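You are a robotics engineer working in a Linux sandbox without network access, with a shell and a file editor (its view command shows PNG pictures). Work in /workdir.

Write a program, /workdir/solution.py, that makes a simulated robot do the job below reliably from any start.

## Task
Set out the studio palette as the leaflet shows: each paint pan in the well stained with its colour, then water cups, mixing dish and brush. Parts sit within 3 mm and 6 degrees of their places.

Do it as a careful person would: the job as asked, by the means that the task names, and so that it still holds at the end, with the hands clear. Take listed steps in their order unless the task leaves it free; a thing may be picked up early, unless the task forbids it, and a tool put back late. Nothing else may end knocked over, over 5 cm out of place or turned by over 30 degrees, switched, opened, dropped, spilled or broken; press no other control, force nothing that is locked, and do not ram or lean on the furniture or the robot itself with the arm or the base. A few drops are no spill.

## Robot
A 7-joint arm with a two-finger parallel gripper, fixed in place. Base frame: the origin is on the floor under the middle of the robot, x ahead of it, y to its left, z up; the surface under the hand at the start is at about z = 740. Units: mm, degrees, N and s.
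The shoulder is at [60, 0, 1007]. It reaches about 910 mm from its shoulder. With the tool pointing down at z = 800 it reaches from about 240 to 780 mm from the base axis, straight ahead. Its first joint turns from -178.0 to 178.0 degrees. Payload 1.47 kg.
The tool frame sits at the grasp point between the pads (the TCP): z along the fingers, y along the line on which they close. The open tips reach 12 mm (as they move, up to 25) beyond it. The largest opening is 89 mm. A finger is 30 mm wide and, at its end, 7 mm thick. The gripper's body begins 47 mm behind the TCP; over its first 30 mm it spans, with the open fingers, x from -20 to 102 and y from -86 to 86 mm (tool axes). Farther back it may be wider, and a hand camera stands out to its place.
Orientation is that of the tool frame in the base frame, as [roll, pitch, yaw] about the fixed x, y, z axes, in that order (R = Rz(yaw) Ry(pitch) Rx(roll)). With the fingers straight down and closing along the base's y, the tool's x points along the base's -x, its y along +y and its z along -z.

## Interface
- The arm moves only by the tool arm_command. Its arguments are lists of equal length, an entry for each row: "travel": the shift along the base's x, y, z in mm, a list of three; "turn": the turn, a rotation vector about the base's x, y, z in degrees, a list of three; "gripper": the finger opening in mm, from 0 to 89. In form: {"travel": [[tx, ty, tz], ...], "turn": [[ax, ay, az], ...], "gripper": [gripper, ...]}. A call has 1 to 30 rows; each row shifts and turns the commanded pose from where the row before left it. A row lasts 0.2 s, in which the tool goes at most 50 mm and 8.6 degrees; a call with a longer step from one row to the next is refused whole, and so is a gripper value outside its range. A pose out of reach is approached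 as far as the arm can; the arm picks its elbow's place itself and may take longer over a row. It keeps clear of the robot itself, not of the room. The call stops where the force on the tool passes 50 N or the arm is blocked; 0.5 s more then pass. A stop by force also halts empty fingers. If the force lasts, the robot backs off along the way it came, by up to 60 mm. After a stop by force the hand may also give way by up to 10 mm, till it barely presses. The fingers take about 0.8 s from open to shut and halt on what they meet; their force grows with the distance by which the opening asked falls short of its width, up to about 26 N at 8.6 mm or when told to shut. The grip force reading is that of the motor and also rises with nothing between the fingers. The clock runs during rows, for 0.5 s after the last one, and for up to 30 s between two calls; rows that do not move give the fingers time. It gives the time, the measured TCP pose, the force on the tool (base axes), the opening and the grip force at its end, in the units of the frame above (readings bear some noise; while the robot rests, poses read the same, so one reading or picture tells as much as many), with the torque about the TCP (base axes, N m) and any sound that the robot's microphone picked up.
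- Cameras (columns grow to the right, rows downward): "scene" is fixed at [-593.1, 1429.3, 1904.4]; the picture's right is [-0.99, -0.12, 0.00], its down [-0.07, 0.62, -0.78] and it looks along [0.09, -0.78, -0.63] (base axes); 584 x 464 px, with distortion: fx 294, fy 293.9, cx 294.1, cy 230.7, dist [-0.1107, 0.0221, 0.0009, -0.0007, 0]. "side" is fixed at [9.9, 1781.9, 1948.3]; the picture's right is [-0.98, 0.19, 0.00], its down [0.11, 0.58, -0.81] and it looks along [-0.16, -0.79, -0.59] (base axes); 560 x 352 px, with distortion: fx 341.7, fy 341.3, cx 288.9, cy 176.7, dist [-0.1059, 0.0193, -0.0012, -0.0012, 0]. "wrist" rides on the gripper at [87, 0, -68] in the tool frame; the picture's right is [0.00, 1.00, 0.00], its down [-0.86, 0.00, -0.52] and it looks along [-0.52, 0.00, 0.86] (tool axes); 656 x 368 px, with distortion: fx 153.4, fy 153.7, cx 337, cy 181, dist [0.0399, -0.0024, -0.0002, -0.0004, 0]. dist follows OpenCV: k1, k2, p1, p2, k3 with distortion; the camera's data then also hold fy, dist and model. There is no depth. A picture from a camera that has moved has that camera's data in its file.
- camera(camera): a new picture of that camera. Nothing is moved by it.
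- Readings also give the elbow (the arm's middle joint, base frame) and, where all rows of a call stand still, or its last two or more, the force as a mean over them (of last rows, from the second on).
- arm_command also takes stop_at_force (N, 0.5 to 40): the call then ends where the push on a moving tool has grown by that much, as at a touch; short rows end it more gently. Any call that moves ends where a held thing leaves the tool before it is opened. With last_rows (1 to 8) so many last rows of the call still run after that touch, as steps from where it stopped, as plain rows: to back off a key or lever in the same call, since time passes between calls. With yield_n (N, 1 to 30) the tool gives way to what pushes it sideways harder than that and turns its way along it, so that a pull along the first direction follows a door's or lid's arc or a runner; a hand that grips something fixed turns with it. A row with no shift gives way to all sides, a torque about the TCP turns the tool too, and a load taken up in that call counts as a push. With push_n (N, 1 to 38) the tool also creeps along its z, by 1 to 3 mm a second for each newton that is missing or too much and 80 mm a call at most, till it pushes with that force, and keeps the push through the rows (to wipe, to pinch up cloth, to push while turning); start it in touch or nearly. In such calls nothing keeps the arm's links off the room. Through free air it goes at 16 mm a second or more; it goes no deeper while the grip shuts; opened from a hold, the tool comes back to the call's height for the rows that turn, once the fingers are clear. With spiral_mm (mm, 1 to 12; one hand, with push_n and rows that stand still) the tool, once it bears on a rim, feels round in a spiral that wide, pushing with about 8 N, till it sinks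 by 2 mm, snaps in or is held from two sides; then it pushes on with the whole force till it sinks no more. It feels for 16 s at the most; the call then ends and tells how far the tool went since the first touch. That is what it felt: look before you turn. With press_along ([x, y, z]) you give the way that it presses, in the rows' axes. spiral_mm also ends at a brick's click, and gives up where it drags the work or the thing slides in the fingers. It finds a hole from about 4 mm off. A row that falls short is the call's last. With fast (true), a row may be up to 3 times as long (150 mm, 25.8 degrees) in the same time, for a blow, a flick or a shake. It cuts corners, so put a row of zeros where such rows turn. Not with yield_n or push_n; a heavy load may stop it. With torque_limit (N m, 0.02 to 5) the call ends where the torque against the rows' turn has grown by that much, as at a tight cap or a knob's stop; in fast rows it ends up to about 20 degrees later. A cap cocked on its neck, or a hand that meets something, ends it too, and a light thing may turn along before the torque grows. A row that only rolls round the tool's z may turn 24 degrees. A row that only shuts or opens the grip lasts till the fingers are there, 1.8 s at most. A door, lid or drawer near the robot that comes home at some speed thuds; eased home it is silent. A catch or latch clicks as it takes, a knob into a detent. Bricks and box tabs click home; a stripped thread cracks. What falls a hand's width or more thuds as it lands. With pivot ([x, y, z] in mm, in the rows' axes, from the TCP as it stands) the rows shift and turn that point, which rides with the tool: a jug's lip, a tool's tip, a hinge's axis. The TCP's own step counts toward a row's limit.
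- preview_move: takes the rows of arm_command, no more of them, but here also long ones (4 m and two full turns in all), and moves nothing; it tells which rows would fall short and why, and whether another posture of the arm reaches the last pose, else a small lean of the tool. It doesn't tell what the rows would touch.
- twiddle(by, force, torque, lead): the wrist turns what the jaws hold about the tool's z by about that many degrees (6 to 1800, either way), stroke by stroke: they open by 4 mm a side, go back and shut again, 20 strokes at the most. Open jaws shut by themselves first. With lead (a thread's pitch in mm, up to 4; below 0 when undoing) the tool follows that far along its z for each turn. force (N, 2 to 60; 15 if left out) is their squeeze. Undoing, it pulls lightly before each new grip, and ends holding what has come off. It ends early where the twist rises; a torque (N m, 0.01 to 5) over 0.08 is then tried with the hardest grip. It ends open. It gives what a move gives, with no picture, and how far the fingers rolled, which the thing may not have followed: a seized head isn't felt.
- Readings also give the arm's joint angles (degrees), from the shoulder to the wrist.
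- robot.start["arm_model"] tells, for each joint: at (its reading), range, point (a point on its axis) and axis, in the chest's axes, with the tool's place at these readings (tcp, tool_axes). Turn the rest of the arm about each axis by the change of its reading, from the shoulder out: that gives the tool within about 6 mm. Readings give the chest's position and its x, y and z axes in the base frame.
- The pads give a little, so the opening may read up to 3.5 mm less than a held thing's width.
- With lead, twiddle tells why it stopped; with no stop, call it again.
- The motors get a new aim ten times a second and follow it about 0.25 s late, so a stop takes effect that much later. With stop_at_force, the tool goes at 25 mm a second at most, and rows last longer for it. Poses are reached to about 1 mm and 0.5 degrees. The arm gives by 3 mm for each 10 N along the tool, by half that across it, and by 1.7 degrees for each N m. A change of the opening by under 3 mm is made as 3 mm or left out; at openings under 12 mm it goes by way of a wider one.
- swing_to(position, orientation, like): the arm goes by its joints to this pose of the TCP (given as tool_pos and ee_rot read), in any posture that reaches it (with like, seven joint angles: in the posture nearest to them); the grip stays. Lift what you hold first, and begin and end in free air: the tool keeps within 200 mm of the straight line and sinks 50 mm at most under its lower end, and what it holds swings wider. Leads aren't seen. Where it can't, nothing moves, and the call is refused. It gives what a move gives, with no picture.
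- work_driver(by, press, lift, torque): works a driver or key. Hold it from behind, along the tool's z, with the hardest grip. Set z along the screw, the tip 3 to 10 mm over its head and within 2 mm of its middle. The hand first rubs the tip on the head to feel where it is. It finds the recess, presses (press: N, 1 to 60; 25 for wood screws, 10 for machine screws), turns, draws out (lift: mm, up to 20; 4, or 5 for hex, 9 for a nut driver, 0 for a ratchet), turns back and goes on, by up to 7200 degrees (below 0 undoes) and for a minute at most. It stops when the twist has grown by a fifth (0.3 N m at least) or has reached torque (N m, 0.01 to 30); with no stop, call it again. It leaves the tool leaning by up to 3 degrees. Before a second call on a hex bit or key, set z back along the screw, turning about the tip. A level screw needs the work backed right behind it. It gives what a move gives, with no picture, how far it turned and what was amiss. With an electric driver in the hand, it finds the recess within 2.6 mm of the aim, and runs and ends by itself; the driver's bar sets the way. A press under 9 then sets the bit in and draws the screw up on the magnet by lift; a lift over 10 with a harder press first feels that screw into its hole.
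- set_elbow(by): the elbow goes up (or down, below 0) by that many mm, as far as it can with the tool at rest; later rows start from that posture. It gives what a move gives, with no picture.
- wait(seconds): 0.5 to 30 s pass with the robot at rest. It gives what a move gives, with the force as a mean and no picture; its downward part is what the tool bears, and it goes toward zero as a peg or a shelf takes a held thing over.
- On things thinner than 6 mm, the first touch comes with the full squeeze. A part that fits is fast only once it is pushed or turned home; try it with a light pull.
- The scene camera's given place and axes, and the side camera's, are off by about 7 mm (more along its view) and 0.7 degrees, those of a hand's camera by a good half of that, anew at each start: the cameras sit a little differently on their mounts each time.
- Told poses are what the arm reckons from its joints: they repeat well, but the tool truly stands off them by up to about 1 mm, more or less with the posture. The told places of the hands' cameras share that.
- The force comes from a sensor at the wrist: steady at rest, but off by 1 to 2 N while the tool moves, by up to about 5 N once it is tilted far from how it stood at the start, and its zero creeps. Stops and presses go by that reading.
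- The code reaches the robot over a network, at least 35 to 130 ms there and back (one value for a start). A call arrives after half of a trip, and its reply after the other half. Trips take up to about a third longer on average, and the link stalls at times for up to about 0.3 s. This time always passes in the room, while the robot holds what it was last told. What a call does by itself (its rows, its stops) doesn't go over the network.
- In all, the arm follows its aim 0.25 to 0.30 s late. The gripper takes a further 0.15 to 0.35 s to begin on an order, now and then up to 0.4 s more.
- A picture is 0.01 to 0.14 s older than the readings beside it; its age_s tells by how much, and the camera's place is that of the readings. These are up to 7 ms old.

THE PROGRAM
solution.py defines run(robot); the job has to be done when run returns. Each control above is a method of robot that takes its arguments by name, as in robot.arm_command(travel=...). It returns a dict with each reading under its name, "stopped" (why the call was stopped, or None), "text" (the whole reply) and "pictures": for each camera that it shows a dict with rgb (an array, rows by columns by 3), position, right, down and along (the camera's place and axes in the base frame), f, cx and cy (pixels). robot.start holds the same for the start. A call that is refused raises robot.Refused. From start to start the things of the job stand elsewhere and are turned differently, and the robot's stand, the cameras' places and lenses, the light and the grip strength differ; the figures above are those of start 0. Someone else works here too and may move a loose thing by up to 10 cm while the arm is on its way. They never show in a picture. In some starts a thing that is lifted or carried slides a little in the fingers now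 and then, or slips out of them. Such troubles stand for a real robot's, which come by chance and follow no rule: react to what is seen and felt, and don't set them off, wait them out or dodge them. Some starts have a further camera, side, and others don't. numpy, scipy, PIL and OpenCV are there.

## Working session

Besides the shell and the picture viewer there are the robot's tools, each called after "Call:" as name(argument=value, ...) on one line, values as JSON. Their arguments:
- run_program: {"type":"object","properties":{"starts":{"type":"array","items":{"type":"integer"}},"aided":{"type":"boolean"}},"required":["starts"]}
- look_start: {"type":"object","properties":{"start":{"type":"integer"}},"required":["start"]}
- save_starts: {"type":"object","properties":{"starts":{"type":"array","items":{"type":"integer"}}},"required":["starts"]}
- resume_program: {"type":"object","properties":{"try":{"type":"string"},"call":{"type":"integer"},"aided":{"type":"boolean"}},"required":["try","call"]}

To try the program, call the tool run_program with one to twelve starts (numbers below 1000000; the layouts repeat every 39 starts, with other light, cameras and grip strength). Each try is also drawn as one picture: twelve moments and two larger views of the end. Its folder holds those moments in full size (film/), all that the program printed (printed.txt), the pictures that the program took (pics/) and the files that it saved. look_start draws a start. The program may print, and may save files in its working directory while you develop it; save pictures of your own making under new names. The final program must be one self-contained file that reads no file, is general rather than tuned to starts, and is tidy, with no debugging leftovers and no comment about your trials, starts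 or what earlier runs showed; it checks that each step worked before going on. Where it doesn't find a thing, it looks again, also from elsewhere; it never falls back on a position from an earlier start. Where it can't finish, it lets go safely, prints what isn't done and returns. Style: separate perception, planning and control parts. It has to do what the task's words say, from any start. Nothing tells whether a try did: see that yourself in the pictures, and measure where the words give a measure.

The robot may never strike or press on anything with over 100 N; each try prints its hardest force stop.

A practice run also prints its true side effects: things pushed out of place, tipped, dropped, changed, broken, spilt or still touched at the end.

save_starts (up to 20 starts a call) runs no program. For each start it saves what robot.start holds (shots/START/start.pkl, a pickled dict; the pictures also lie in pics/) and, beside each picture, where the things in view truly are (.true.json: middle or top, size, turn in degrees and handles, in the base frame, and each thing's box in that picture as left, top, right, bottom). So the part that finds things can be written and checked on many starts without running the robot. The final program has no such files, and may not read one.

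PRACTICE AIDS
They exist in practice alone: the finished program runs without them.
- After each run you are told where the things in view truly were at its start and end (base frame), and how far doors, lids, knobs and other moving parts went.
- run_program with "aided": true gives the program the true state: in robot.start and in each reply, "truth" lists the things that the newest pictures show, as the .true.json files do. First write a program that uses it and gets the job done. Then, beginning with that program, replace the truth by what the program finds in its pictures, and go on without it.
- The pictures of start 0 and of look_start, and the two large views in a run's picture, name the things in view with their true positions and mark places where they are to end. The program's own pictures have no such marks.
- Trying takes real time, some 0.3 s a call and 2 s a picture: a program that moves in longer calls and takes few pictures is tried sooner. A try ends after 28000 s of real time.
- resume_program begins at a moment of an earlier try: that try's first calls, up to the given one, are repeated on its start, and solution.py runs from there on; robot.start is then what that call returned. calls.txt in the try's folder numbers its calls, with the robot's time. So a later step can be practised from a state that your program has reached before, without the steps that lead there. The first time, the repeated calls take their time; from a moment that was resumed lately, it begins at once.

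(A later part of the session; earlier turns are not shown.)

```bash
cd /workdir; python3 - <<'E'
import cv2,numpy as np,pickle,json,glob,collections
names=collections.Counter()
for i in range(39):
    th={}
    for f in glob.glob(f'shots/{i}/pics/*.true.json'):
        for t in json.load(open(f))['things']:
            th[t['name']]=t
    for n in th: names[(n,tuple(th[n]['size']))]+=1
    s=pickle.load(open(f'shots/{i}/start.pkl','rb'))
    w=s['pictures']['wrist']
    print(i,len(th),'cam',np.round(np.array(w['position'])-s['tool_pos'],1),np.round(w['along'],3),w['cx'],w['cy'],list(s['pictures']),' tilted:',[(n.split()[0],t['tilt'],t['foot_top_z']) for n,t in th.items() if t['tilt']>2])
print(names)
E
```

```text
0 16 cam [-84.6   0.3  68.4] [ 0.519  0.001 -0.855] 337.0 181.0 ['scene', 'wrist', 'side']  tilted: [('brown', 26, [739.0, 773.0]), ('purple', 30, [739.0, 775.0])]
1 16 cam [-88.3   0.3  68.2] [ 0.519 -0.001 -0.855] 337.0 181.0 ['scene', 'wrist', 'side']  tilted: [('black', 25, [739.0, 772.0]), ('grey', 25, [739.0, 772.0]), ('orange', 24, [739.0, 770.0]), ('white', 90, [740.0, 766.0])]
2 16 cam [-88.1   0.7  68.1] [ 0.518  0.002 -0.855] 337.0 181.0 ['scene', 'wrist', 'side']  tilted: [('blue', 90, [740.0, 766.0]), ('brown', 90, [740.0, 766.0]), ('pink', 25, [739.0, 772.0]), ('white', 59, [738.0, 769.0])]
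3 16 cam [-86.6  -1.5  68.3] [ 0.517  0.    -0.856] 337.0 181.0 ['scene', 'wrist', 'side']  tilted: [('grey', 24, [739.0, 770.0]), ('orange', 90, [740.0, 766.0]), ('small', 28, [737.0, 789.0])]
4 16 cam [-88.1  -0.2  68.4] [ 0.518  0.002 -0.856] 337.0 181.0 ['scene', 'wrist', 'side']  tilted: [('green', 17, [739.0, 768.0]), ('black', 90, [740.0, 766.0]), ('small', 90, [734.0, 784.0])]
5 16 cam [-88.1  -0.9  68.4] [ 0.516  0.001 -0.856] 337.0 181.0 ['scene', 'wrist', 'side']  tilted: [('grey', 22, [739.0, 771.0]), ('small', 90, [738.0, 779.0])]
6 16 cam [-88.1  -0.9  68.7] [ 0.516  0.001 -0.856] 337.0 181.0 ['scene', 'wrist', 'side']  tilted: [('teal', 19, [739.0, 769.0]), ('black', 90, [740.0, 766.0]), ('brown', 90, [740.0, 766.0])]
7 16 cam [-88.    0.4  68.6] [ 0.516  0.002 -0.857] 337.0 181.0 ['scene', 'wrist', 'side']  tilted: [('blue', 20, [739.0, 769.0]), ('red', 29, [739.0, 773.0])]
8 16 cam [-87.   -1.6  68.4] [ 0.516  0.001 -0.856] 337.0 181.0 ['scene', 'wrist', 'side']  tilted: [('blue', 38, [739.0, 768.0]), ('white', 25, [739.0, 771.0])]
9 15 cam [-88.9   1.8  67.4] [ 0.52   0.001 -0.854] 337.0 181.0 ['scene', 'wrist', 'side']  tilted: [('red', 90, [740.0, 766.0]), ('small', 90, [736.0, 781.0])]
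10 16 cam [-84.4  -1.2  68.5] [ 0.516  0.002 -0.857] 337.0 181.0 ['scene', 'wrist', 'side']  tilted: [('blue', 90, [740.0, 766.0]), ('grey', 23, [739.0, 771.0]), ('red', 30, [739.0, 775.0]), ('beige', 16, [739.0, 768.0])]
11 16 cam [-84.6  -0.3  68.4] [ 0.517  0.002 -0.856] 337.0 181.0 ['scene', 'wrist', 'side']  tilted: [('teal', 18, [739.0, 769.0]), ('black', 90, [740.0, 766.0]), ('pink', 22, [739.0, 770.0]), ('yellow', 17, [739.0, 768.0])]
12 16 cam [-87.   -1.4  68.3] [ 0.518 -0.    -0.855] 337.0 181.0 ['scene', 'wrist', 'side']  tilted: [('purple', 90, [740.0, 766.0]), ('red', 25, [739.0, 773.0])]
13 16 cam [-88.8  -0.1  68.6] [ 0.517 -0.001 -0.856] 337.0 181.0 ['scene', 'wrist', 'side']  tilted: [('yellow', 22, [739.0, 771.0])]
14 16 cam [-88.    1.6  68.2] [ 0.518  0.    -0.856] 337.0 181.0 ['scene', 'wrist', 'side']  tilted: [('teal', 19, [739.0, 767.0]), ('orange', 90, [740.0, 766.0]), ('yellow', 23, [739.0, 770.0])]
15 16 cam [-85.2   1.1  68.6] [ 0.517 -0.    -0.856] 337.0 181.0 ['scene', 'wrist', 'side']  tilted: [('black', 59, [738.0, 769.0]), ('brown', 90, [740.0, 766.0]), ('yellow', 90, [740.0, 766.0])]
16 16 cam [-85.    0.7  68.2] [ 0.516 -0.    -0.856] 337.0 181.0 ['scene', 'wrist', 'side']  tilted: [('pink', 27, [739.0, 771.0]), ('yellow', 90, [740.0, 766.0]), ('small', 90, [734.0, 784.0])]
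17 16 cam [-88.6   0.3  68.1] [ 0.518  0.001 -0.855] 337.0 181.0 ['scene', 'wrist', 'side']  tilted: [('green', 26, [739.0, 774.0]), ('blue', 90, [740.0, 766.0]), ('grey', 19, [739.0, 769.0]), ('white', 27, [739.0, 771.0])]
18 15 cam [-86.4  -2.   68.6] [ 0.517  0.    -0.856] 337.0 181.0 ['scene', 'wrist', 'side']  tilted: [('teal', 90, [740.0, 766.0]), ('blue', 29, [739.0, 775.0]), ('orange', 26, [739.0, 773.0]), ('white', 25, [739.0, 771.0]), ('small', 24, [737.0, 787.0])]
19 16 cam [-88.2  -0.6  68.3] [ 0.519  0.001 -0.855] 337.0 181.0 ['scene', 'wrist', 'side']  tilted: [('grey', 23, [739.0, 769.0]), ('pink', 26, [739.0, 771.0]), ('yellow', 26, [739.0, 770.0]), ('small', 90, [732.0, 785.0])]
20 16 cam [-86.   -1.5  68.3] [ 0.517 -0.001 -0.856] 337.0 181.0 ['scene', 'wrist', 'side']  tilted: [('blue', 21, [739.0, 769.0]), ('purple', 31, [739.0, 775.0]), ('orange', 22, [739.0, 771.0])]
21 16 cam [-85.9   1.7  68.5] [ 0.518  0.002 -0.855] 337.0 181.0 ['scene', 'wrist', 'side']  tilted: [('green', 25, [739.0, 770.0]), ('blue', 21, [739.0, 768.0]), ('pink', 29, [739.0, 772.0])]
22 16 cam [-88.8   0.5  68.7] [ 0.517 -0.    -0.856] 337.0 181.0 ['scene', 'wrist', 'side']  tilted: [('green', 19, [739.0, 769.0]), ('red', 31, [739.0, 766.0]), ('beige', 29, [739.0, 773.0]), ('white', 90, [740.0, 766.0])]
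23 16 cam [-88.1   1.7  68.8] [ 0.517  0.001 -0.856] 337.0 181.0 ['scene', 'wrist', 'side']  tilted: [('teal', 36, [739.0, 767.0]), ('blue', 26, [739.0, 771.0]), ('black', 32, [739.0, 767.0]), ('brown', 32, [739.0, 767.0]), ('yellow', 25, [739.0, 773.0]), ('small', 24, [739.0, 786.0])]
24 16 cam [-84.8   1.4  68.5] [ 0.516  0.    -0.856] 337.0 181.0 ['scene', 'wrist', 'side']  tilted: [('purple', 25, [739.0, 773.0]), ('pink', 31, [739.0, 776.0]), ('red', 33, [739.0, 767.0])]
25 16 cam [-87.2  -1.8  68.4] [ 0.517  0.002 -0.856] 337.0 181.0 ['scene', 'wrist', 'side']  tilted: [('black', 23, [739.0, 772.0]), ('red', 90, [740.0, 766.0]), ('gold', 23, [739.0, 770.0])]
26 16 cam [-87.9   1.4  68.3] [ 0.517 -0.002 -0.856] 337.0 181.0 ['scene', 'wrist', 'side']  tilted: [('orange', 29, [739.0, 775.0]), ('yellow', 22, [739.0, 769.0])]
27 16 cam [-86.2  -1.8  68.3] [ 0.516 -0.    -0.856] 337.0 181.0 ['scene', 'wrist', 'side']  tilted: []
28 15 cam [-86.2   2.   68.7] [ 0.518 -0.001 -0.856] 337.0 181.0 ['scene', 'wrist', 'side']  tilted: [('grey', 31, [739.0, 766.0])]
29 16 cam [-84.7   1.6  68.5] [ 0.517  0.    -0.856] 337.0 181.0 ['scene', 'wrist', 'side']  tilted: [('black', 90, [740.0, 766.0]), ('grey', 21, [739.0, 770.0]), ('pink', 25, [739.0, 773.0]), ('beige', 23, [739.0, 770.0])]
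30 16 cam [-85.8   1.2  68.1] [ 0.517 -0.002 -0.856] 337.0 181.0 ['scene', 'wrist', 'side']  tilted: [('red', 29, [739.0, 776.0]), ('gold', 25, [739.0, 771.0]), ('beige', 24, [739.0, 772.0])]
31 16 cam [-84.7   0.1  68.3] [ 0.516 -0.    -0.856] 337.0 181.0 ['scene', 'wrist', 'side']  tilted: [('blue', 24, [739.0, 773.0]), ('black', 25, [739.0, 772.0]), ('grey', 19, [739.0, 767.0]), ('purple', 32, [739.0, 766.0]), ('yellow', 22, [739.0, 771.0])]
32 16 cam [-85.8  -2.7  68.9] [ 0.516  0.006 -0.857] 337.0 181.0 ['scene', 'wrist', 'side']  tilted: [('blue', 90, [740.0, 766.0]), ('purple', 90, [740.0, 766.0]), ('gold', 90, [740.0, 766.0]), ('yellow', 29, [739.0, 772.0])]
33 16 cam [-87.2  -1.5  68.3] [ 0.517 -0.003 -0.856] 337.0 181.0 ['scene', 'wrist', 'side']  tilted: [('grey', 23, [739.0, 769.0]), ('orange', 26, [739.0, 771.0])]
34 16 cam [-85.3  -0.4  68.4] [ 0.519  0.    -0.854] 337.0 181.0 ['scene', 'wrist', 'side']  tilted: [('purple', 23, [739.0, 771.0]), ('yellow', 34, [739.0, 767.0]), ('white', 23, [739.0, 771.0])]
35 16 cam [-84.5  -0.2  68.5] [ 0.516  0.    -0.856] 337.0 181.0 ['scene', 'wrist', 'side']  tilted: [('pink', 23, [739.0, 770.0]), ('red', 28, [739.0, 775.0]), ('yellow', 33, [739.0, 767.0])]
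36 16 cam [-85.9  -1.8  68.3] [ 0.518 -0.    -0.856] 337.0 181.0 ['scene', 'wrist', 'side']  tilted: [('green', 25, [739.0, 772.0]), ('orange', 28, [739.0, 772.0]), ('gold', 19, [739.0, 769.0]), ('white', 27, [739.0, 774.0])]
37 16 cam [-88.2   0.5  68.5] [ 0.517  0.001 -0.856] 337.0 181.0 ['scene', 'wrist', 'side']  tilted: [('pink', 26, [739.0, 774.0]), ('orange', 90, [740.0, 766.0]), ('beige', 21, [739.0, 770.0]), ('small', 25, [736.0, 789.0])]
38 16 cam [-87.5  -2.   68.6] [ 0.518 -0.001 -0.856] 337.0 181.0 ['scene', 'wrist', 'side']  tilted: [('teal', 18, [739.0, 769.0]), ('gold', 21, [739.0, 771.0]), ('yellow', 23, [739.0, 772.0])]
Counter({('green paint pan', (26.0, 38.0, 16.0)): 39, ('teal paint pan', (26.0, 38.0, 16.0)): 39, ('blue paint pan', (26.0, 38.0, 16.0)): 39, ('black paint pan', (26.0, 38.0, 16.0)): 39, ('grey paint pan', (26.0, 38.0, 16.0)): 39, ('brown paint pan', (26.0, 38.0, 16.0)): 39, ('purple paint pan', (26.0, 38.0, 16.0)): 39, ('red paint pan', (26.0, 38.0, 16.0)): 39, ('orange paint pan', (26.0, 38.0, 16.0)): 39, ('gold paint pan', (26.0, 38.0, 16.0)): 39, ('beige paint pan', (26.0, 38.0, 16.0)): 39, ('white paint pan', (26.0, 38.0, 16.0)): 39, ('mixing dish', (116.0, 80.0, 30.0)): 39, ('small water cup', (38.0, 38.0, 34.0)): 39, ('pink paint pan', (26.0, 38.0, 16.0)): 38, ('yellow paint pan', (26.0, 38.0, 16.0)): 37})
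```

```bash
cd /workdir; mkdir -p dev; cat > dev/base.py <<'E'
import numpy as np, cv2, time, pickle
from scipy.spatial.transform import Rotation as Rot
def rpy(r): return Rot.from_euler('xyz', r, degrees=True).as_matrix()
def down(yaw, tilt=0):
    return Rot.from_euler('z', yaw, degrees=True).as_matrix() @ Rot.from_euler('y', -tilt, degrees=True).as_matrix() @ np.diag([-1.,1,-1])
class A:
    def __init__(s, robot):
        s.r=robot; s.last=robot.start; s.p=np.array(robot.start['tool_pos'],float); s.R=rpy(robot.start['ee_rot']); s.g=89
    def go(s,p,R=None,g=None,**k):
        p=np.array(p,float); R=s.R if R is None else R; g=s.g if g is None else g
        d=p-s.p; rv=Rot.from_matrix(R@s.R.T).as_rotvec(degrees=True)
        n=int(max(1,np.ceil(np.linalg.norm(d)/45),np.ceil(np.linalg.norm(rv)/8)))
        t=time.time()
        r=s.r.arm_command(travel=[(d/n).tolist()]*n,turn=[(rv/n).tolist()]*n,gripper=[g]*n,**k)
        s.p,s.R,s.g=p,R,g; s.last=r
        print('go',np.round(p,1),'->',r['tool_pos'],r['ee_rot'],r['stopped'],r['contact_force'],r['width'],list(r['pictures']),round(time.time()-t,2))
        return r
    def cam(s,name,c='wrist'):
        t=time.time()
        r=s.r.camera(camera=c)
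        pickle.dump({k:v for k,v in r.items()},open(name+'.pkl','wb'))
        print('cam',name,round(time.time()-t,2),list(r.keys()))
        return r
E
cat dev/base.py > solution.py; cat >> solution.py <<'E'
def run(robot):
    a=A(robot)
    print([m for m in dir(robot) if not m.startswith('_')])
    r=a.go([480,130,1000],down(0,-25)); print(r['text'])
    a.cam('over')
    r=a.go([600,130,980],down(0,35)); a.cam('leaf')
    r=a.go([650,60,900],down(0,30)); a.cam('leaf2')
    r=a.go([650,200,900],down(0,30)); a.cam('leaf3')
    r=a.go([680,130,1000],down(0,35)); a.cam('leaf4')
    r=a.go([500,130,900],down(0,0))
    r=a.go([500,130,860],down(0,-25)); a.cam('pal')
    r=a.go([400,130,820],down(0,0)); a.cam('pal2')
    r=a.go([580,130,820],down(0,0)); a.cam('brush')
    r=a.go([580,-60,830],down(0,0)); a.cam('cups')
    r=a.go([480,430,830],down(0,0)); r=a.cam('dish')
    print(r['text']); print(r.get('truth'))
E
```

```text
(no output)
```

Call:
run_program(starts=[0], aided=true)

```text
start 0: the program ran to its end; ended at 22 s after 21 calls; force stops 0; side effects: none; picture: runs/004_start0/film.png
truly, at the start (base frame, mm): green paint pan middle [374.0, -117.0, 759.0], turned -11.0 degrees; teal paint pan middle [345.0, -197.0, 759.0], turned 137.0 degrees; blue paint pan middle [510.0, -211.0, 759.0], turned -123.0 degrees; black paint pan middle [295.0, 426.0, 759.0], turned 88.0 degrees; grey paint pan middle [404.0, -221.0, 759.0], turned -17.0 degrees; brown paint pan middle [286.0, 508.0, 756.0], turned 143.0 degrees; purple paint pan middle [259.0, 143.0, 757.0], turned 129.0 degrees; pink paint pan middle [586.0, 335.0, 759.0], turned 26.0 degrees; red paint pan middle [607.0, -137.0, 759.0], turned 146.0 degrees; orange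 paint pan middle [269.0, -60.0, 759.0], turned -141.0 degrees; gold paint pan middle [516.0, -160.0, 759.0], turned -90.0 degrees; yellow paint pan middle [369.0, 493.0, 759.0], turned -86.0 degrees; beige paint pan middle [390.0, 397.0, 759.0], turned -99.0 degrees; white paint pan middle [465.0, -75.0, 759.0], turned -81.0 degrees; mixing dish middle [479.0, 430.0, 766.0], turned -83.0 degrees; small water cup middle [569.0, -72.0, 768.0], turned 162.0 degrees
truly, at the end (base frame, mm): green paint pan middle [374.0, -117.0, 759.0], turned -11.0 degrees; teal paint pan middle [345.0, -197.0, 759.0], turned 137.0 degrees; blue paint pan middle [510.0, -211.0, 759.0], turned -123.0 degrees; black paint pan middle [295.0, 426.0, 759.0], turned 88.0 degrees; brown paint pan middle [286.0, 508.0, 756.0], turned 143.0 degrees; purple paint pan middle [259.0, 143.0, 757.0], turned 129.0 degrees; pink paint pan middle [586.0, 335.0, 759.0], turned 26.0 degrees; red paint pan middle [607.0, -137.0, 759.0], turned 146.0 degrees; orange paint pan middle [269.0, -60.0, 759.0], turned -141.0 degrees; gold paint pan middle [516.0, -160.0, 759.0], turned -90.0 degrees; yellow paint pan middle [369.0, 493.0, 759.0], turned -86.0 degrees; beige paint pan middle [390.0, 397.0, 759.0], turned -99.0 degrees; white paint pan middle [465.0, -75.0, 759.0], turned -81.0 degrees; mixing dish middle [479.0, 430.0, 766.0], turned -83.0 degrees; small water cup middle [569.0, -72.0, 768.0], turned 162.0 degrees; small water cup middle [609.0, -8.0, 768.0], turned -171.0 degrees
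 340.6, 829.6] [-180.0, 0.0, -179.9] None [0.1, -0.1, 0.0] 88.8 [] 2.35
cam dish 0.62 ['stopped', 'text', 'taken', 'truth', 'pictures']
taken
[{'name': 'green paint pan', 'centre': [374.0, -117.0, 759.0], 'size': [26.0, 38.0, 16.0], 'yaw': -11.0, 'tilt': 0, 'foot_top_z': [751.0, 767.0]}, {'name': 'teal paint pan', 'centre': [345.0, -197.0, 759.0], 'size': [26.0, 38.0, 16.0], 'yaw': 137.0, 'tilt': 0, 'foot_top_z': [751.0, 767.0]}, {'name': 'blue paint pan', 'centre': [510.0, -211.0, 759.0], 'size': [26.0, 38.0, 16.0], 'yaw': -123.0, 'tilt': 0, 'foot_top_z': [751.0, 767.0]}, {'name': 'black paint pan', 'centre': [295.0, 426.0, 759.0], 'size': [26.0, 38.0, 16.0], 'yaw': 88.0, 'tilt': 0, 'foot_top_z': [751.0, 767.0]}, {'name': 'brown paint pan', 'centre': [286.0, 508.0, 756.0], 'size': [26.0, 38.0, 16.0], 'yaw': 143.0, 'tilt': 26, 'foot_top_z': [739.0, 773.0]}, {'name': 'purple paint pan', 'centre': [259.0, 143.0, 757.0], 'size': [26.0, 38.0, 16.0], 'yaw': 129.0, 'tilt': 30, 'foot_top_z': [739.0, 775.0]}, {'name': 'pink paint pan', 'centre': [586.0, 335.0, 759.0], 'size': [26.0, 38.0, 16.0], 'yaw': 26.0, 'tilt': 0, 'foot_top_z': [751.0, 767.0]}, {'name': 'red paint pan', 'centre': [607.0, -137.0, 759.0], 'size': [26.0, 38.0, 16.0], 'yaw': 146.0, 'tilt': 0, 'foot_top_z': [751.0, 767.0]}, {'name': 'orange paint pan', 'centre': [269.0, -60.0, 759.0], 'size': [26.0, 38.0, 16.0], 'yaw': -141.0, 'tilt': 0, 'foot_top_z': [751.0, 767.0]}, {'name': 'gold paint pan', 'centre': [516.0, -160.0, 759.0], 'size': [26.0, 38.0, 16.0], 'yaw': -90.0, 'tilt': 0, 'foot_top_z': [751.0, 767.0]}, {'name': 'yellow paint pan', 'centre': [369.0, 493.0, 759.0], 'size': [26.0, 38.0, 16.0], 'yaw': -86.0, 'tilt': 0, 'foot_top_z': [751.0, 767.0]}, {'name': 'beige paint pan', 'centre': [390.0, 397.0, 759.0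], 'size': [26.0, 38.0, 16.0], 'yaw': -99.0, 'tilt': 0, 'foot_top_z': [751.0, 767.0]}, {'name': 'white paint pan', 'centre': [465.0, -75.0, 759.0], 'size': [26.0, 38.0, 16.0], 'yaw': -81.0, 'tilt': 0, 'foot_top_z': [751.0, 767.0]}, {'name': 'mixing dish', 'centre': [479.0, 430.0, 766.0], 'size': [116.0, 80.0, 30.0], 'yaw': -83.0, 'tilt': 0, 'foot_top_z': [751.0, 781.0], 'handles': [[479.0, 430.0, 774.0]]}, {'name': 'small water cup', 'centre': [569.0, -72.0, 768.0], 'size': [38.0, 38.0, 34.0], 'yaw': 162.0, 'tilt': 0, 'foot_top_z': [751.0, 785.0]}, {'name': 'small water cup', 'centre': [609.0, -8.0, 768.0], 'size': [38.0, 38.0, 34.0], 'yaw': -171.0, 'tilt': 0, 'foot_top_z': [751.0, 785.0]}]
```

```bash
cd /workdir; ls runs/004_start0 runs/004_start0/pics; grep -v "^\[{" runs/004_start0/printed.txt | cut -c1-250; cat runs/004_start0/calls.txt | head -8 | cut -c1-200
```

```text
runs/004_start0:
brush.pkl
calls.txt
cups.pkl
dish.pkl
film
film.png
leaf.pkl
leaf2.pkl
leaf3.pkl
leaf4.pkl
over.pkl
pal.pkl
pal2.pkl
pics
printed.txt
solution.py

runs/004_start0/pics:
000_scene.json
000_scene.png
000_side.json
000_side.png
000_wrist.json
000_wrist.png
002_wrist.json
002_wrist.png
005_wrist.json
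005_wrist.png
007_wrist.json
007_wrist.png
009_wrist.json
009_wrist.png
011_wrist.json
011_wrist.png
015_wrist.json
015_wrist.png
017_wrist.json
017_wrist.png
019_wrist.json
019_wrist.png
022_wrist.json
022_wrist.png
024_wrist.json
024_wrist.png
['Refused', 'start']
go [ 480.  130. 1000.] -> [480.2, 128.6, 1001.3] [-180.0, -24.8, -179.9] None [-0.9, -0.1, -1.4] 88.8 [] 2.22
time: 3.3
tool_pos: [480.2, 128.6, 1001.3]
ee_rot: [-180.0, -24.8, -179.9]
contact_force: [-0.9, -0.1, -1.4]
wrist_torque: [0.02, -0.05, 0.0]
width: 88.8
gripper_force: 0.1
joint angles: [-108.0, -36.6, 100.6, 90.9, 31.9, 107.4, 169.5]
elbow: [166.1, 158.1, 1235.9]
joints allow a turn about the tool's z of: [30.0, -360.0]
chest position: [0.1, -0.1, 1006.9]
chest axes: [[1.0, 0.0, 0.0], [0.0, 1.0, 0.0], [0.0, 0.0, 1.0]]
cam over 1.06 ['stopped', 'text', 'taken', 'truth', 'pictures']
go [600. 130. 980.] -> [600.0, 129.7, 980.0] [179.8, 34.8, -179.9] None [-0.2, 0.6, 1.3] 88.8 [] 1.81
cam leaf 0.89 ['stopped', 'text', 'taken', 'truth', 'pictures']
go [650.  60. 900.] -> [650.4, 60.1, 900.0] [179.8, 30.2, 180.0] None [-0.5, 0.6, 1.2] 88.8 [] 0.75
cam leaf2 0.54 ['stopped', 'text', 'taken', 'truth', 'pictures']
go [650. 200. 900.] -> [650.0, 199.5, 899.4] [-180.0, 30.3, 179.9] None [0.0, 0.8, 1.5] 88.8 [] 0.8
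cam leaf3 0.56 ['stopped', 'text', 'taken', 'truth', 'pictures']
go [ 680.  130. 1000.] -> [680.2, 130.5, 999.7] [-179.8, 34.9, -179.7] None [-0.8, 0.1, 1.0] 88.8 [] 0.61
cam leaf4 0.54 ['stopped', 'text', 'taken', 'truth', 'pictures']
go [500. 130. 900.] -> [500.3, 130.5, 899.9] [180.0, 0.2, -179.9] None [-0.1, 0.7, 0.0] 88.8 [] 1.0
go [500. 130. 860.] -> [500.1, 129.8, 859.4] [-179.8, -25.0, 180.0] None [-0.4, 0.0, -1.2] 88.8 [] 1.03
cam pal 0.63 ['stopped', 'text', 'taken', 'truth', 'pictures']
go [400. 130. 820.] -> [399.8, 129.4, 819.6] [180.0, 0.2, -179.8] None [0.2, -0.2, 0.0] 88.8 [] 1.06
cam pal2 0.63 ['stopped', 'text', 'taken', 'truth', 'pictures']
go [580. 130. 820.] -> [580.4, 129.9, 819.6] [-179.9, 0.1, -179.8] None [0.0, -0.5, -0.1] 88.8 [] 1.08
cam brush 0.6 ['stopped', 'text', 'taken', 'truth', 'pictures']
go [580. -60. 830.] -> [580.0, -59.2, 829.3] [179.9, 0.1, -179.7] None [0.2, 0.2, 0.0] 88.8 [] 0.98
cam cups 0.9 ['stopped', 'text', 'taken', 'truth', 'pictures']
go [480. 430. 830.] -> [499.3, 340.6, 829.6] [-180.0, 0.0, -179.9] None [0.1, -0.1, 0.0] 88.8 [] 2.35
cam dish 0.62 ['stopped', 'text', 'taken', 'truth', 'pictures']
taken
1 3.3 s arm_command
2 3.3 s camera
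3 6.3 s arm_command
4 6.3 s camera
5 7.5 s arm_command
6 7.6 s camera
7 9.0 s arm_command
8 9.0 s camera
```

View /workdir/runs/004_start0/film.png

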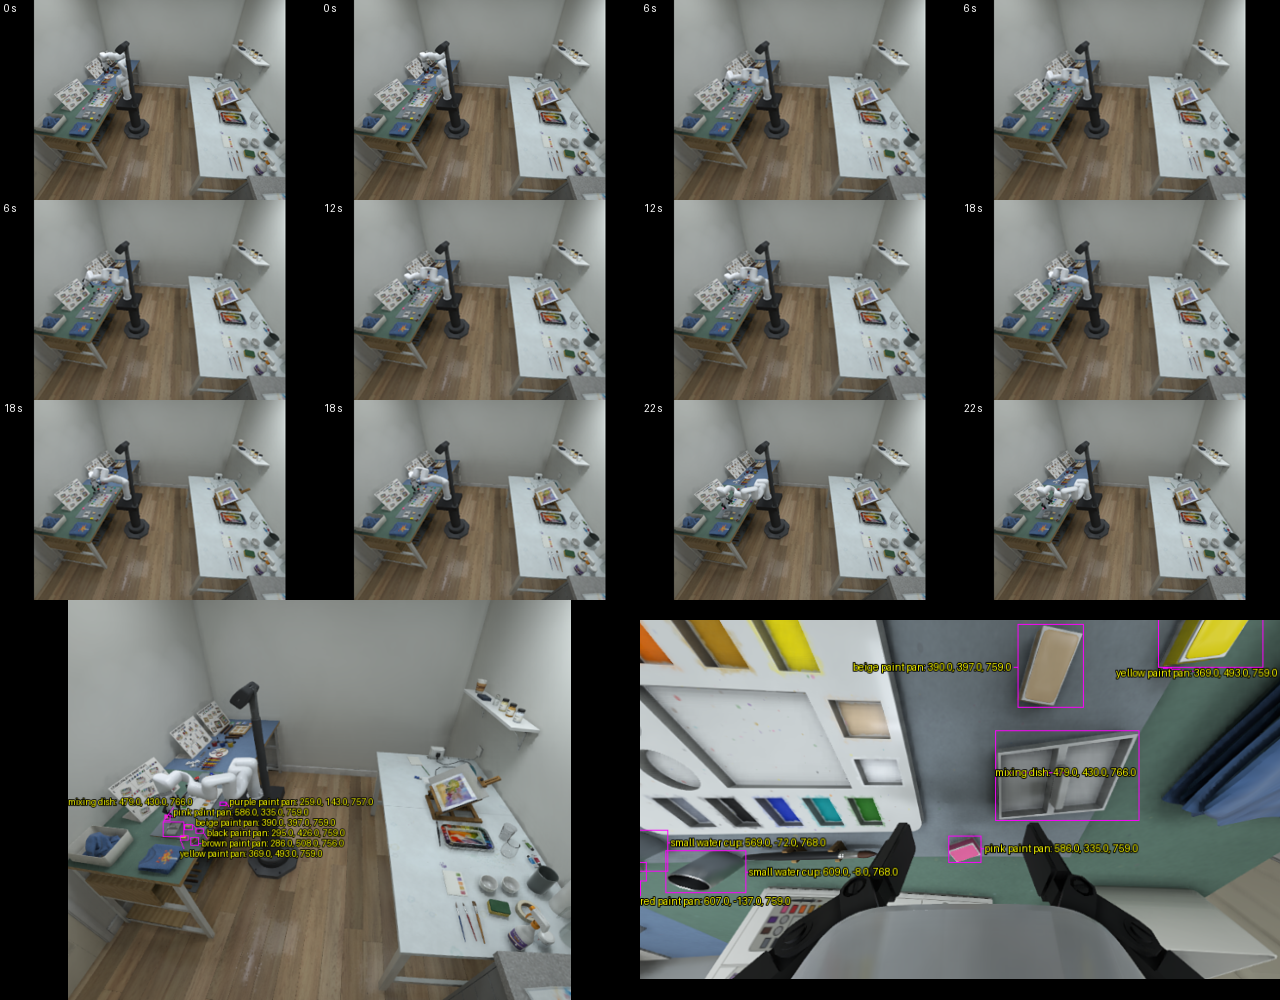

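```bash
cd /workdir; cat > dev/show.py <<'E'
import sys,pickle,cv2,numpy as np
# show.py out scale cols files...
out,sc,cols=sys.argv[1],float(sys.argv[2]),int(sys.argv[3])
ims=[]
for f in sys.argv[4:]:
    if f.endswith('.pkl'): im=pickle.load(open(f,'rb'))['pictures']['wrist']['rgb'][:,:,::-1]
    else: im=cv2.imread(f)
    im=cv2.resize(im[::-1,::-1],None,fx=sc,fy=sc,interpolation=cv2.INTER_CUBIC)
    cv2.putText(im,f.split('/')[-1],(5,15),0,0.5,(0,0,255),1)
    ims.append(im)
while len(ims)%cols: ims.append(ims[0]*0)
cv2.imwrite(out,np.vstack([np.hstack(ims[i:i+cols]) for i in range(0,len(ims),cols)]))
E
R=runs/004_start0; python3 dev/show.py view/a.png 1.5 2 $R/leaf.pkl $R/leaf2.pkl $R/leaf3.pkl $R/leaf4.pkl;  python3 dev/show.py view/b.png 1.5 2 $R/over.pkl $R/pal.pkl $R/brush.pkl $R/cups.pkl
```

```text
(no output)
```

View /workdir/view/a.png

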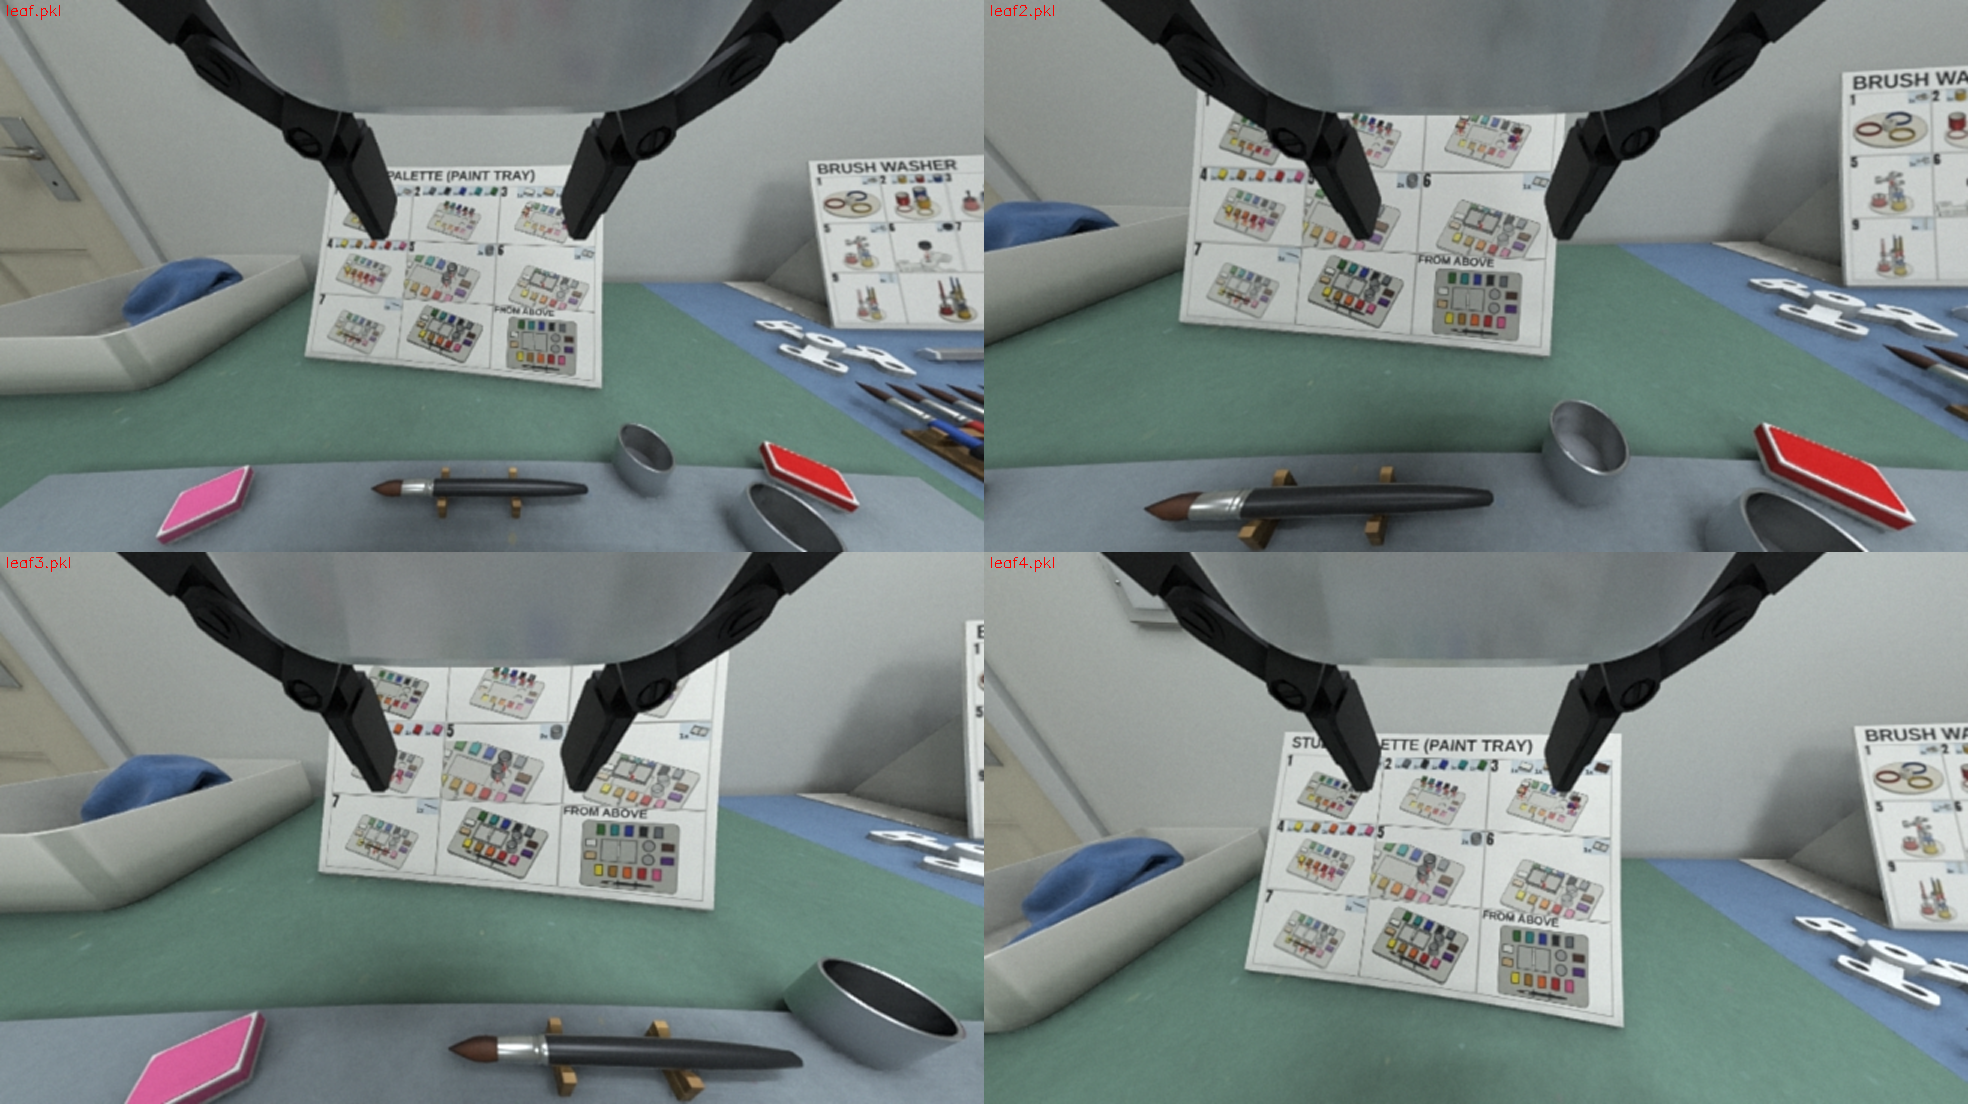

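View /workdir/view/b.png

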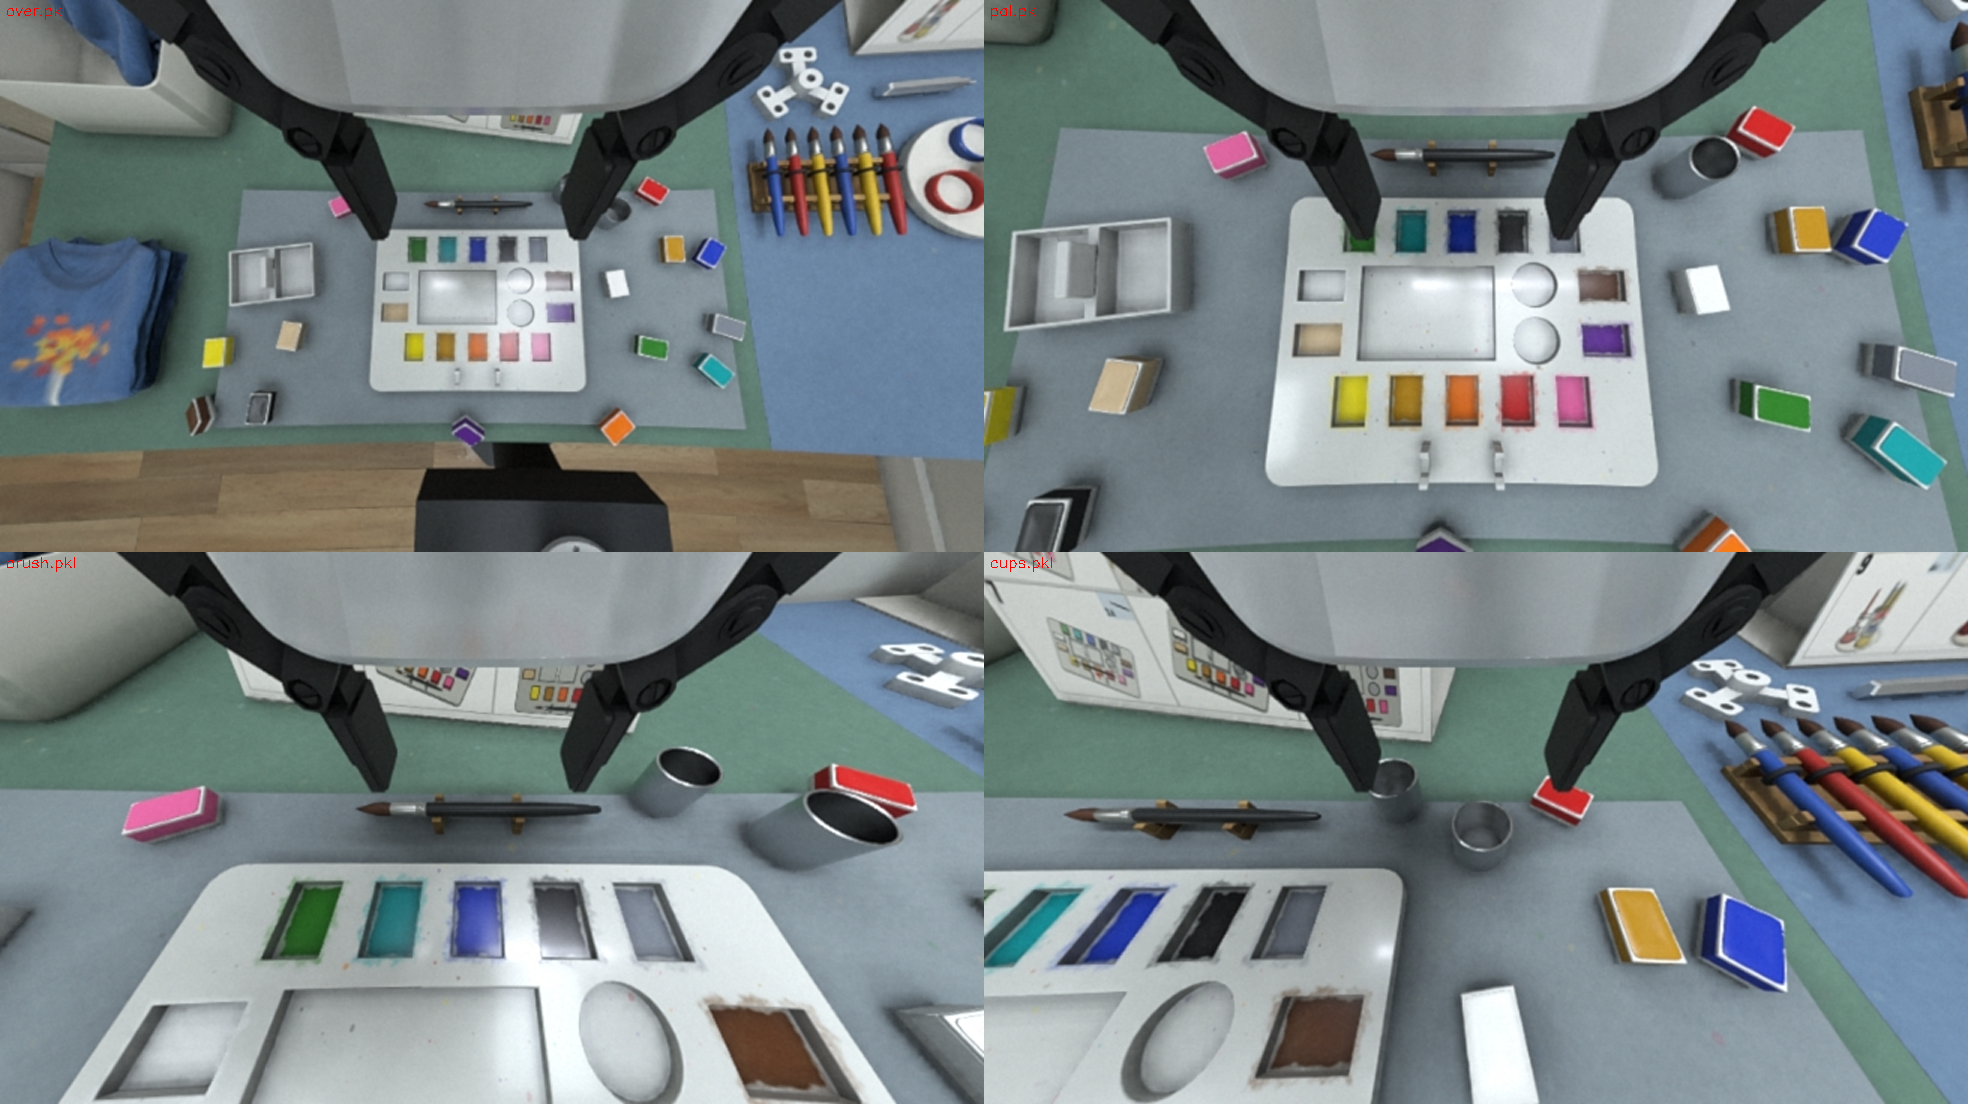

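```bash
cd /workdir; python3 - <<'E'
import cv2,numpy as np,pickle,json,glob,collections
out=[]
for i in range(39):
    th={}
    for f in glob.glob(f'shots/{i}/pics/*.true.json'):
        for t in json.load(open(f))['things']:
            th[(t['name'],tuple(t['centre']))]=t
    rs=sorted([(round(np.hypot(t['centre'][0]-60,t['centre'][1])),t['name'].split()[0],t['tilt']) for t in th.values()])
    az=[round(np.degrees(np.arctan2(t['centre'][1],t['centre'][0]-60))) for t in th.values()]
    d=[t for t in th.values() if 'dish' in t['name']][0]
    print(i,rs[:2],rs[-3:],min(az),max(az),'dish',d['centre'],d['yaw'],d['tilt'])
s=pickle.load(open(f'shots/0/start.pkl','rb'))
from scipy.spatial.transform import Rotation as Rot
for i in (0,1,2):
  s=pickle.load(open(f'shots/{i}/start.pkl','rb'))
  m=s['arm_model']
  P=np.array(m['point']);A=np.array(m['axis']);tcp=np.array(m['tcp']);T=np.array(m['tool_axes'])
  for j in range(7):
    R=Rot.from_rotvec(-A[j]/np.linalg.norm(A[j])*m['at'][j],degrees=True).as_matrix()
    P[j+1:]=(P[j+1:]-P[j])@R.T+P[j];A[j+1:]=A[j+1:]@R.T;tcp=R@(tcp-P[j])+P[j];T=T@R.T
  print(np.round(P,1).tolist(),np.round(A,3).tolist(),np.round(tcp,1),np.round(T,3).tolist(),m['range'])
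E
```

```text
0 [(217, 'orange', 0), (245, 'purple', 30)] [(582, 'yellow', 0), (600, 'mixing', 0), (624, 'pink', 0)] -35 66 dish [479.0, 430.0, 766.0] -83.0 0
1 [(393, 'brown', 0), (429, 'black', 25)] [(681, 'small', 0), (701, 'pink', 0), (762, 'white', 90)] -6 88 dish [255.0, 586.0, 766.0] -32.0 0
2 [(302, 'brown', 90), (346, 'orange', 0)] [(653, 'white', 59), (660, 'purple', 0), (711, 'black', 0)] 15 93 dish [145.0, 633.0, 766.0] -41.0 0
3 [(301, 'orange', 90), (333, 'purple', 0)] [(671, 'mixing', 0), (681, 'small', 28), (690, 'red', 0)] 10 89 dish [180.0, 660.0, 766.0] 150.0 0
4 [(223, 'orange', 0), (270, 'black', 90)] [(597, 'red', 0), (616, 'small', 90), (622, 'pink', 0)] -48 49 dish [500.0, 295.0, 766.0] -86.0 0
5 [(290, 'orange', 0), (302, 'red', 0)] [(665, 'small', 90), (699, 'brown', 0), (718, 'pink', 0)] 12 101 dish [145.0, 633.0, 766.0] -41.0 0
6 [(385, 'small', 0), (415, 'black', 90)] [(723, 'white', 0), (743, 'purple', 0), (790, 'pink', 0)] 11 95 dish [251.0, 668.0, 766.0] -41.0 0
7 [(284, 'pink', 0), (350, 'orange', 0)] [(630, 'blue', 20), (642, 'brown', 0), (694, 'small', 0)] -10 83 dish [210.0, 566.0, 766.0] 41.0 0
8 [(384, 'red', 0), (387, 'orange', 0)] [(749, 'mixing', 0), (764, 'yellow', 0), (818, 'brown', 0)] 23 97 dish [180.0, 739.0, 766.0] -41.0 0
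9 [(279, 'orange', 0), (284, 'red', 90)] [(631, 'black', 0), (683, 'small', 90), (725, 'white', 0)] 3 87 dish [216.0, 562.0, 766.0] -41.0 0
10 [(391, 'white', 0), (424, 'teal', 0)] [(680, 'red', 30), (697, 'orange', 0), (745, 'beige', 16)] 8 99 dish [180.0, 668.0, 766.0] -41.0 0
11 [(366, 'pink', 22), (384, 'black', 90)] [(707, 'small', 0), (718, 'orange', 0), (748, 'purple', 0)] 5 84 dish [286.0, 633.0, 766.0] -41.0 0
12 [(387, 'black', 0), (393, 'red', 25)] [(702, 'blue', 0), (719, 'pink', 0), (759, 'orange', 0)] 7 85 dish [322.0, 598.0, 766.0] -41.0 0
13 [(281, 'white', 0), (341, 'black', 0)] [(606, 'yellow', 22), (610, 'mixing', 0), (665, 'purple', 0)] 2 98 dish [180.0, 598.0, 766.0] -41.0 0
14 [(254, 'black', 0), (280, 'orange', 90)] [(571, 'brown', 0), (579, 'white', 0), (637, 'red', 0)] -57 50 dish [500.0, 245.0, 766.0] -86.0 0
15 [(390, 'red', 0), (406, 'black', 59)] [(721, 'mixing', 0), (742, 'yellow', 90), (769, 'purple', 0)] 15 95 dish [216.0, 704.0, 766.0] -41.0 0
16 [(329, 'purple', 0), (394, 'brown', 0)] [(664, 'yellow', 90), (676, 'red', 0), (737, 'small', 90)] 6 95 dish [251.0, 598.0, 766.0] -41.0 0
17 [(286, 'red', 0), (365, 'orange', 0)] [(635, 'white', 27), (646, 'mixing', 0), (661, 'small', 0)] 2 96 dish [141.0, 641.0, 766.0] 70.0 0
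18 [(265, 'white', 25), (302, 'black', 0)] [(634, 'teal', 90), (655, 'small', 0), (667, 'blue', 29)] -9 89 dish [251.0, 527.0, 766.0] -41.0 0
19 [(268, 'red', 0), (314, 'white', 0)] [(576, 'black', 0), (594, 'purple', 0), (674, 'small', 90)] -53 58 dish [500.0, 295.0, 766.0] -86.0 0
20 [(286, 'black', 0), (291, 'red', 0)] [(610, 'small', 0), (668, 'orange', 22), (670, 'pink', 0)] 8 90 dish [180.0, 598.0, 766.0] -41.0 0
21 [(382, 'small', 0), (389, 'orange', 0)] [(736, 'yellow', 0), (746, 'purple', 0), (775, 'black', 0)] 11 95 dish [251.0, 668.0, 766.0] -41.0 0
22 [(226, 'black', 0), (284, 'brown', 0)] [(628, 'white', 90), (647, 'small', 0), (650, 'orange', 0)] -66 51 dish [500.0, 195.0, 766.0] -86.0 0
23 [(338, 'black', 32), (423, 'orange', 0)] [(688, 'small', 24), (726, 'brown', 32), (740, 'purple', 0)] 5 88 dish [216.0, 633.0, 766.0] -41.0 0
24 [(371, 'red', 33), (454, 'grey', 0)] [(691, 'small', 0), (693, 'yellow', 0), (742, 'mixing', 0)] 15 93 dish [182.0, 732.0, 766.0] -37.0 0
25 [(298, 'black', 23), (378, 'brown', 0)] [(629, 'purple', 0), (635, 'orange', 0), (672, 'gold', 23)] -9 94 dish [238.0, 513.0, 766.0] 148.0 0
26 [(219, 'black', 0), (226, 'brown', 0)] [(552, 'white', 0), (563, 'yellow', 22), (594, 'grey', 0)] -59 54 dish [500.0, 245.0, 766.0] -86.0 0
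27 [(339, 'orange', 0), (400, 'teal', 0)] [(681, 'white', 0), (709, 'purple', 0), (735, 'mixing', 0)] 14 93 dish [107.0, 733.0, 766.0] -127.0 0
28 [(384, 'white', 0), (400, 'pink', 0)] [(698, 'small', 0), (699, 'mixing', 0), (805, 'black', 0)] 13 86 dish [211.0, 682.0, 766.0] -137.0 0
29 [(328, 'pink', 25), (504, 'red', 0)] [(679, 'brown', 0), (694, 'white', 0), (716, 'small', 0)] -2 90 dish [241.0, 606.0, 766.0] -178.0 0
30 [(358, 'brown', 0), (405, 'teal', 0)] [(631, 'beige', 24), (652, 'red', 29), (656, 'black', 0)] -3 98 dish [216.0, 562.0, 766.0] -41.0 0
31 [(328, 'purple', 32), (338, 'white', 0)] [(675, 'small', 0), (681, 'brown', 0), (743, 'black', 25)] 7 95 dish [216.0, 633.0, 766.0] -41.0 0
32 [(356, 'purple', 90), (364, 'orange', 0)] [(658, 'small', 0), (659, 'white', 0), (682, 'black', 0)] 8 95 dish [186.0, 630.0, 766.0] -49.0 0
33 [(322, 'red', 0), (328, 'brown', 0)] [(656, 'small', 0), (677, 'pink', 0), (681, 'orange', 26)] 5 93 dish [190.0, 561.0, 766.0] 47.0 0
34 [(266, 'white', 23), (291, 'orange', 0)] [(617, 'green', 0), (637, 'red', 0), (652, 'gold', 0)] 2 88 dish [191.0, 583.0, 766.0] 45.0 0
35 [(219, 'white', 0), (309, 'orange', 0)] [(581, 'yellow', 33), (597, 'small', 0), (606, 'red', 28)] -49 59 dish [500.0, 295.0, 766.0] -86.0 0
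36 [(197, 'orange', 28), (235, 'red', 0)] [(598, 'yellow', 0), (660, 'purple', 0), (686, 'pink', 0)] -45 56 dish [500.0, 395.0, 766.0] -86.0 0
37 [(380, 'white', 0), (387, 'brown', 0)] [(714, 'red', 0), (741, 'teal', 0), (772, 'small', 25)] 6 87 dish [322.0, 598.0, 766.0] -41.0 0
38 [(294, 'orange', 0), (316, 'purple', 0)] [(644, 'red', 0), (667, 'small', 0), (668, 'brown', 0)] -2 98 dish [216.0, 562.0, 766.0] -41.0 0
[[60.0, 0.0, 0.0], [60.0, 0.0, 0.0], [60.0, -0.0, 293.0], [112.5, -0.0, 293.0], [35.1, 0.1, 635.5], [35.1, 0.1, 635.5], [-40.8, 0.0, 732.5]] [[0.0, 0.0, 1.0], [-0.0, 1.0, 0.0], [0.0, -0.0, 1.0], [0.0, 1.0, -0.0], [0.0, 0.0, 1.0], [0.0, 1.0, -0.0], [0.0, -0.0, 1.0]] [-40.8  -0.  882.3] [[-1.0, 0.0, 0.0], [-0.0, -1.0, -0.0], [0.0, -0.0, 1.0]] [[-175.0, 175.0], [-116.0, 118.0], [-175.0, 175.0], [-3.0, 181.0], [-175.0, 175.0], [-95.0, 178.0], [-175.0, 175.0]]
[[60.0, 0.0, 0.0], [60.0, 0.0, 0.0], [60.0, 0.1, 293.0], [112.5, 0.0, 293.0], [34.9, 0.0, 635.5], [34.9, 0.0, 635.5], [-41.1, 0.0, 732.5]] [[0.0, 0.0, 1.0], [-0.0, 1.0, 0.0], [0.0, -0.0, 1.0], [-0.0, 1.0, 0.0], [-0.0, 0.0, 1.0], [-0.0, 1.0, -0.0], [-0.0, 0.0, 1.0]] [-41.2  -0.  882.3] [[-1.0, -0.0, -0.0], [0.0, -1.0, 0.0], [-0.0, 0.0, 1.0]] [[-175.0, 175.0], [-116.0, 118.0], [-175.0, 175.0], [-3.0, 181.0], [-175.0, 175.0], [-95.0, 178.0], [-175.0, 175.0]]
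[[60.0, 0.0, 0.0], [60.0, 0.0, 0.0], [60.1, -0.0, 293.0], [112.5, -0.0, 293.0], [34.9, -0.0, 635.6], [34.9, -0.0, 635.6], [-41.0, 0.0, 732.6]] [[0.0, 0.0, 1.0], [-0.0, 1.0, 0.0], [0.0, -0.0, 1.0], [0.0, 1.0, 0.0], [0.0, -0.0, 1.0], [0.0, 1.0, 0.0], [0.0, 0.0, 1.0]] [-41.    0.  882.4] [[-1.0, 0.0, 0.0], [-0.0, -1.0, 0.0], [0.0, 0.0, 1.0]] [[-175.0, 175.0], [-116.0, 118.0], [-175.0, 175.0], [-3.0, 181.0], [-175.0, 175.0], [-95.0, 178.0], [-175.0, 175.0]]
```

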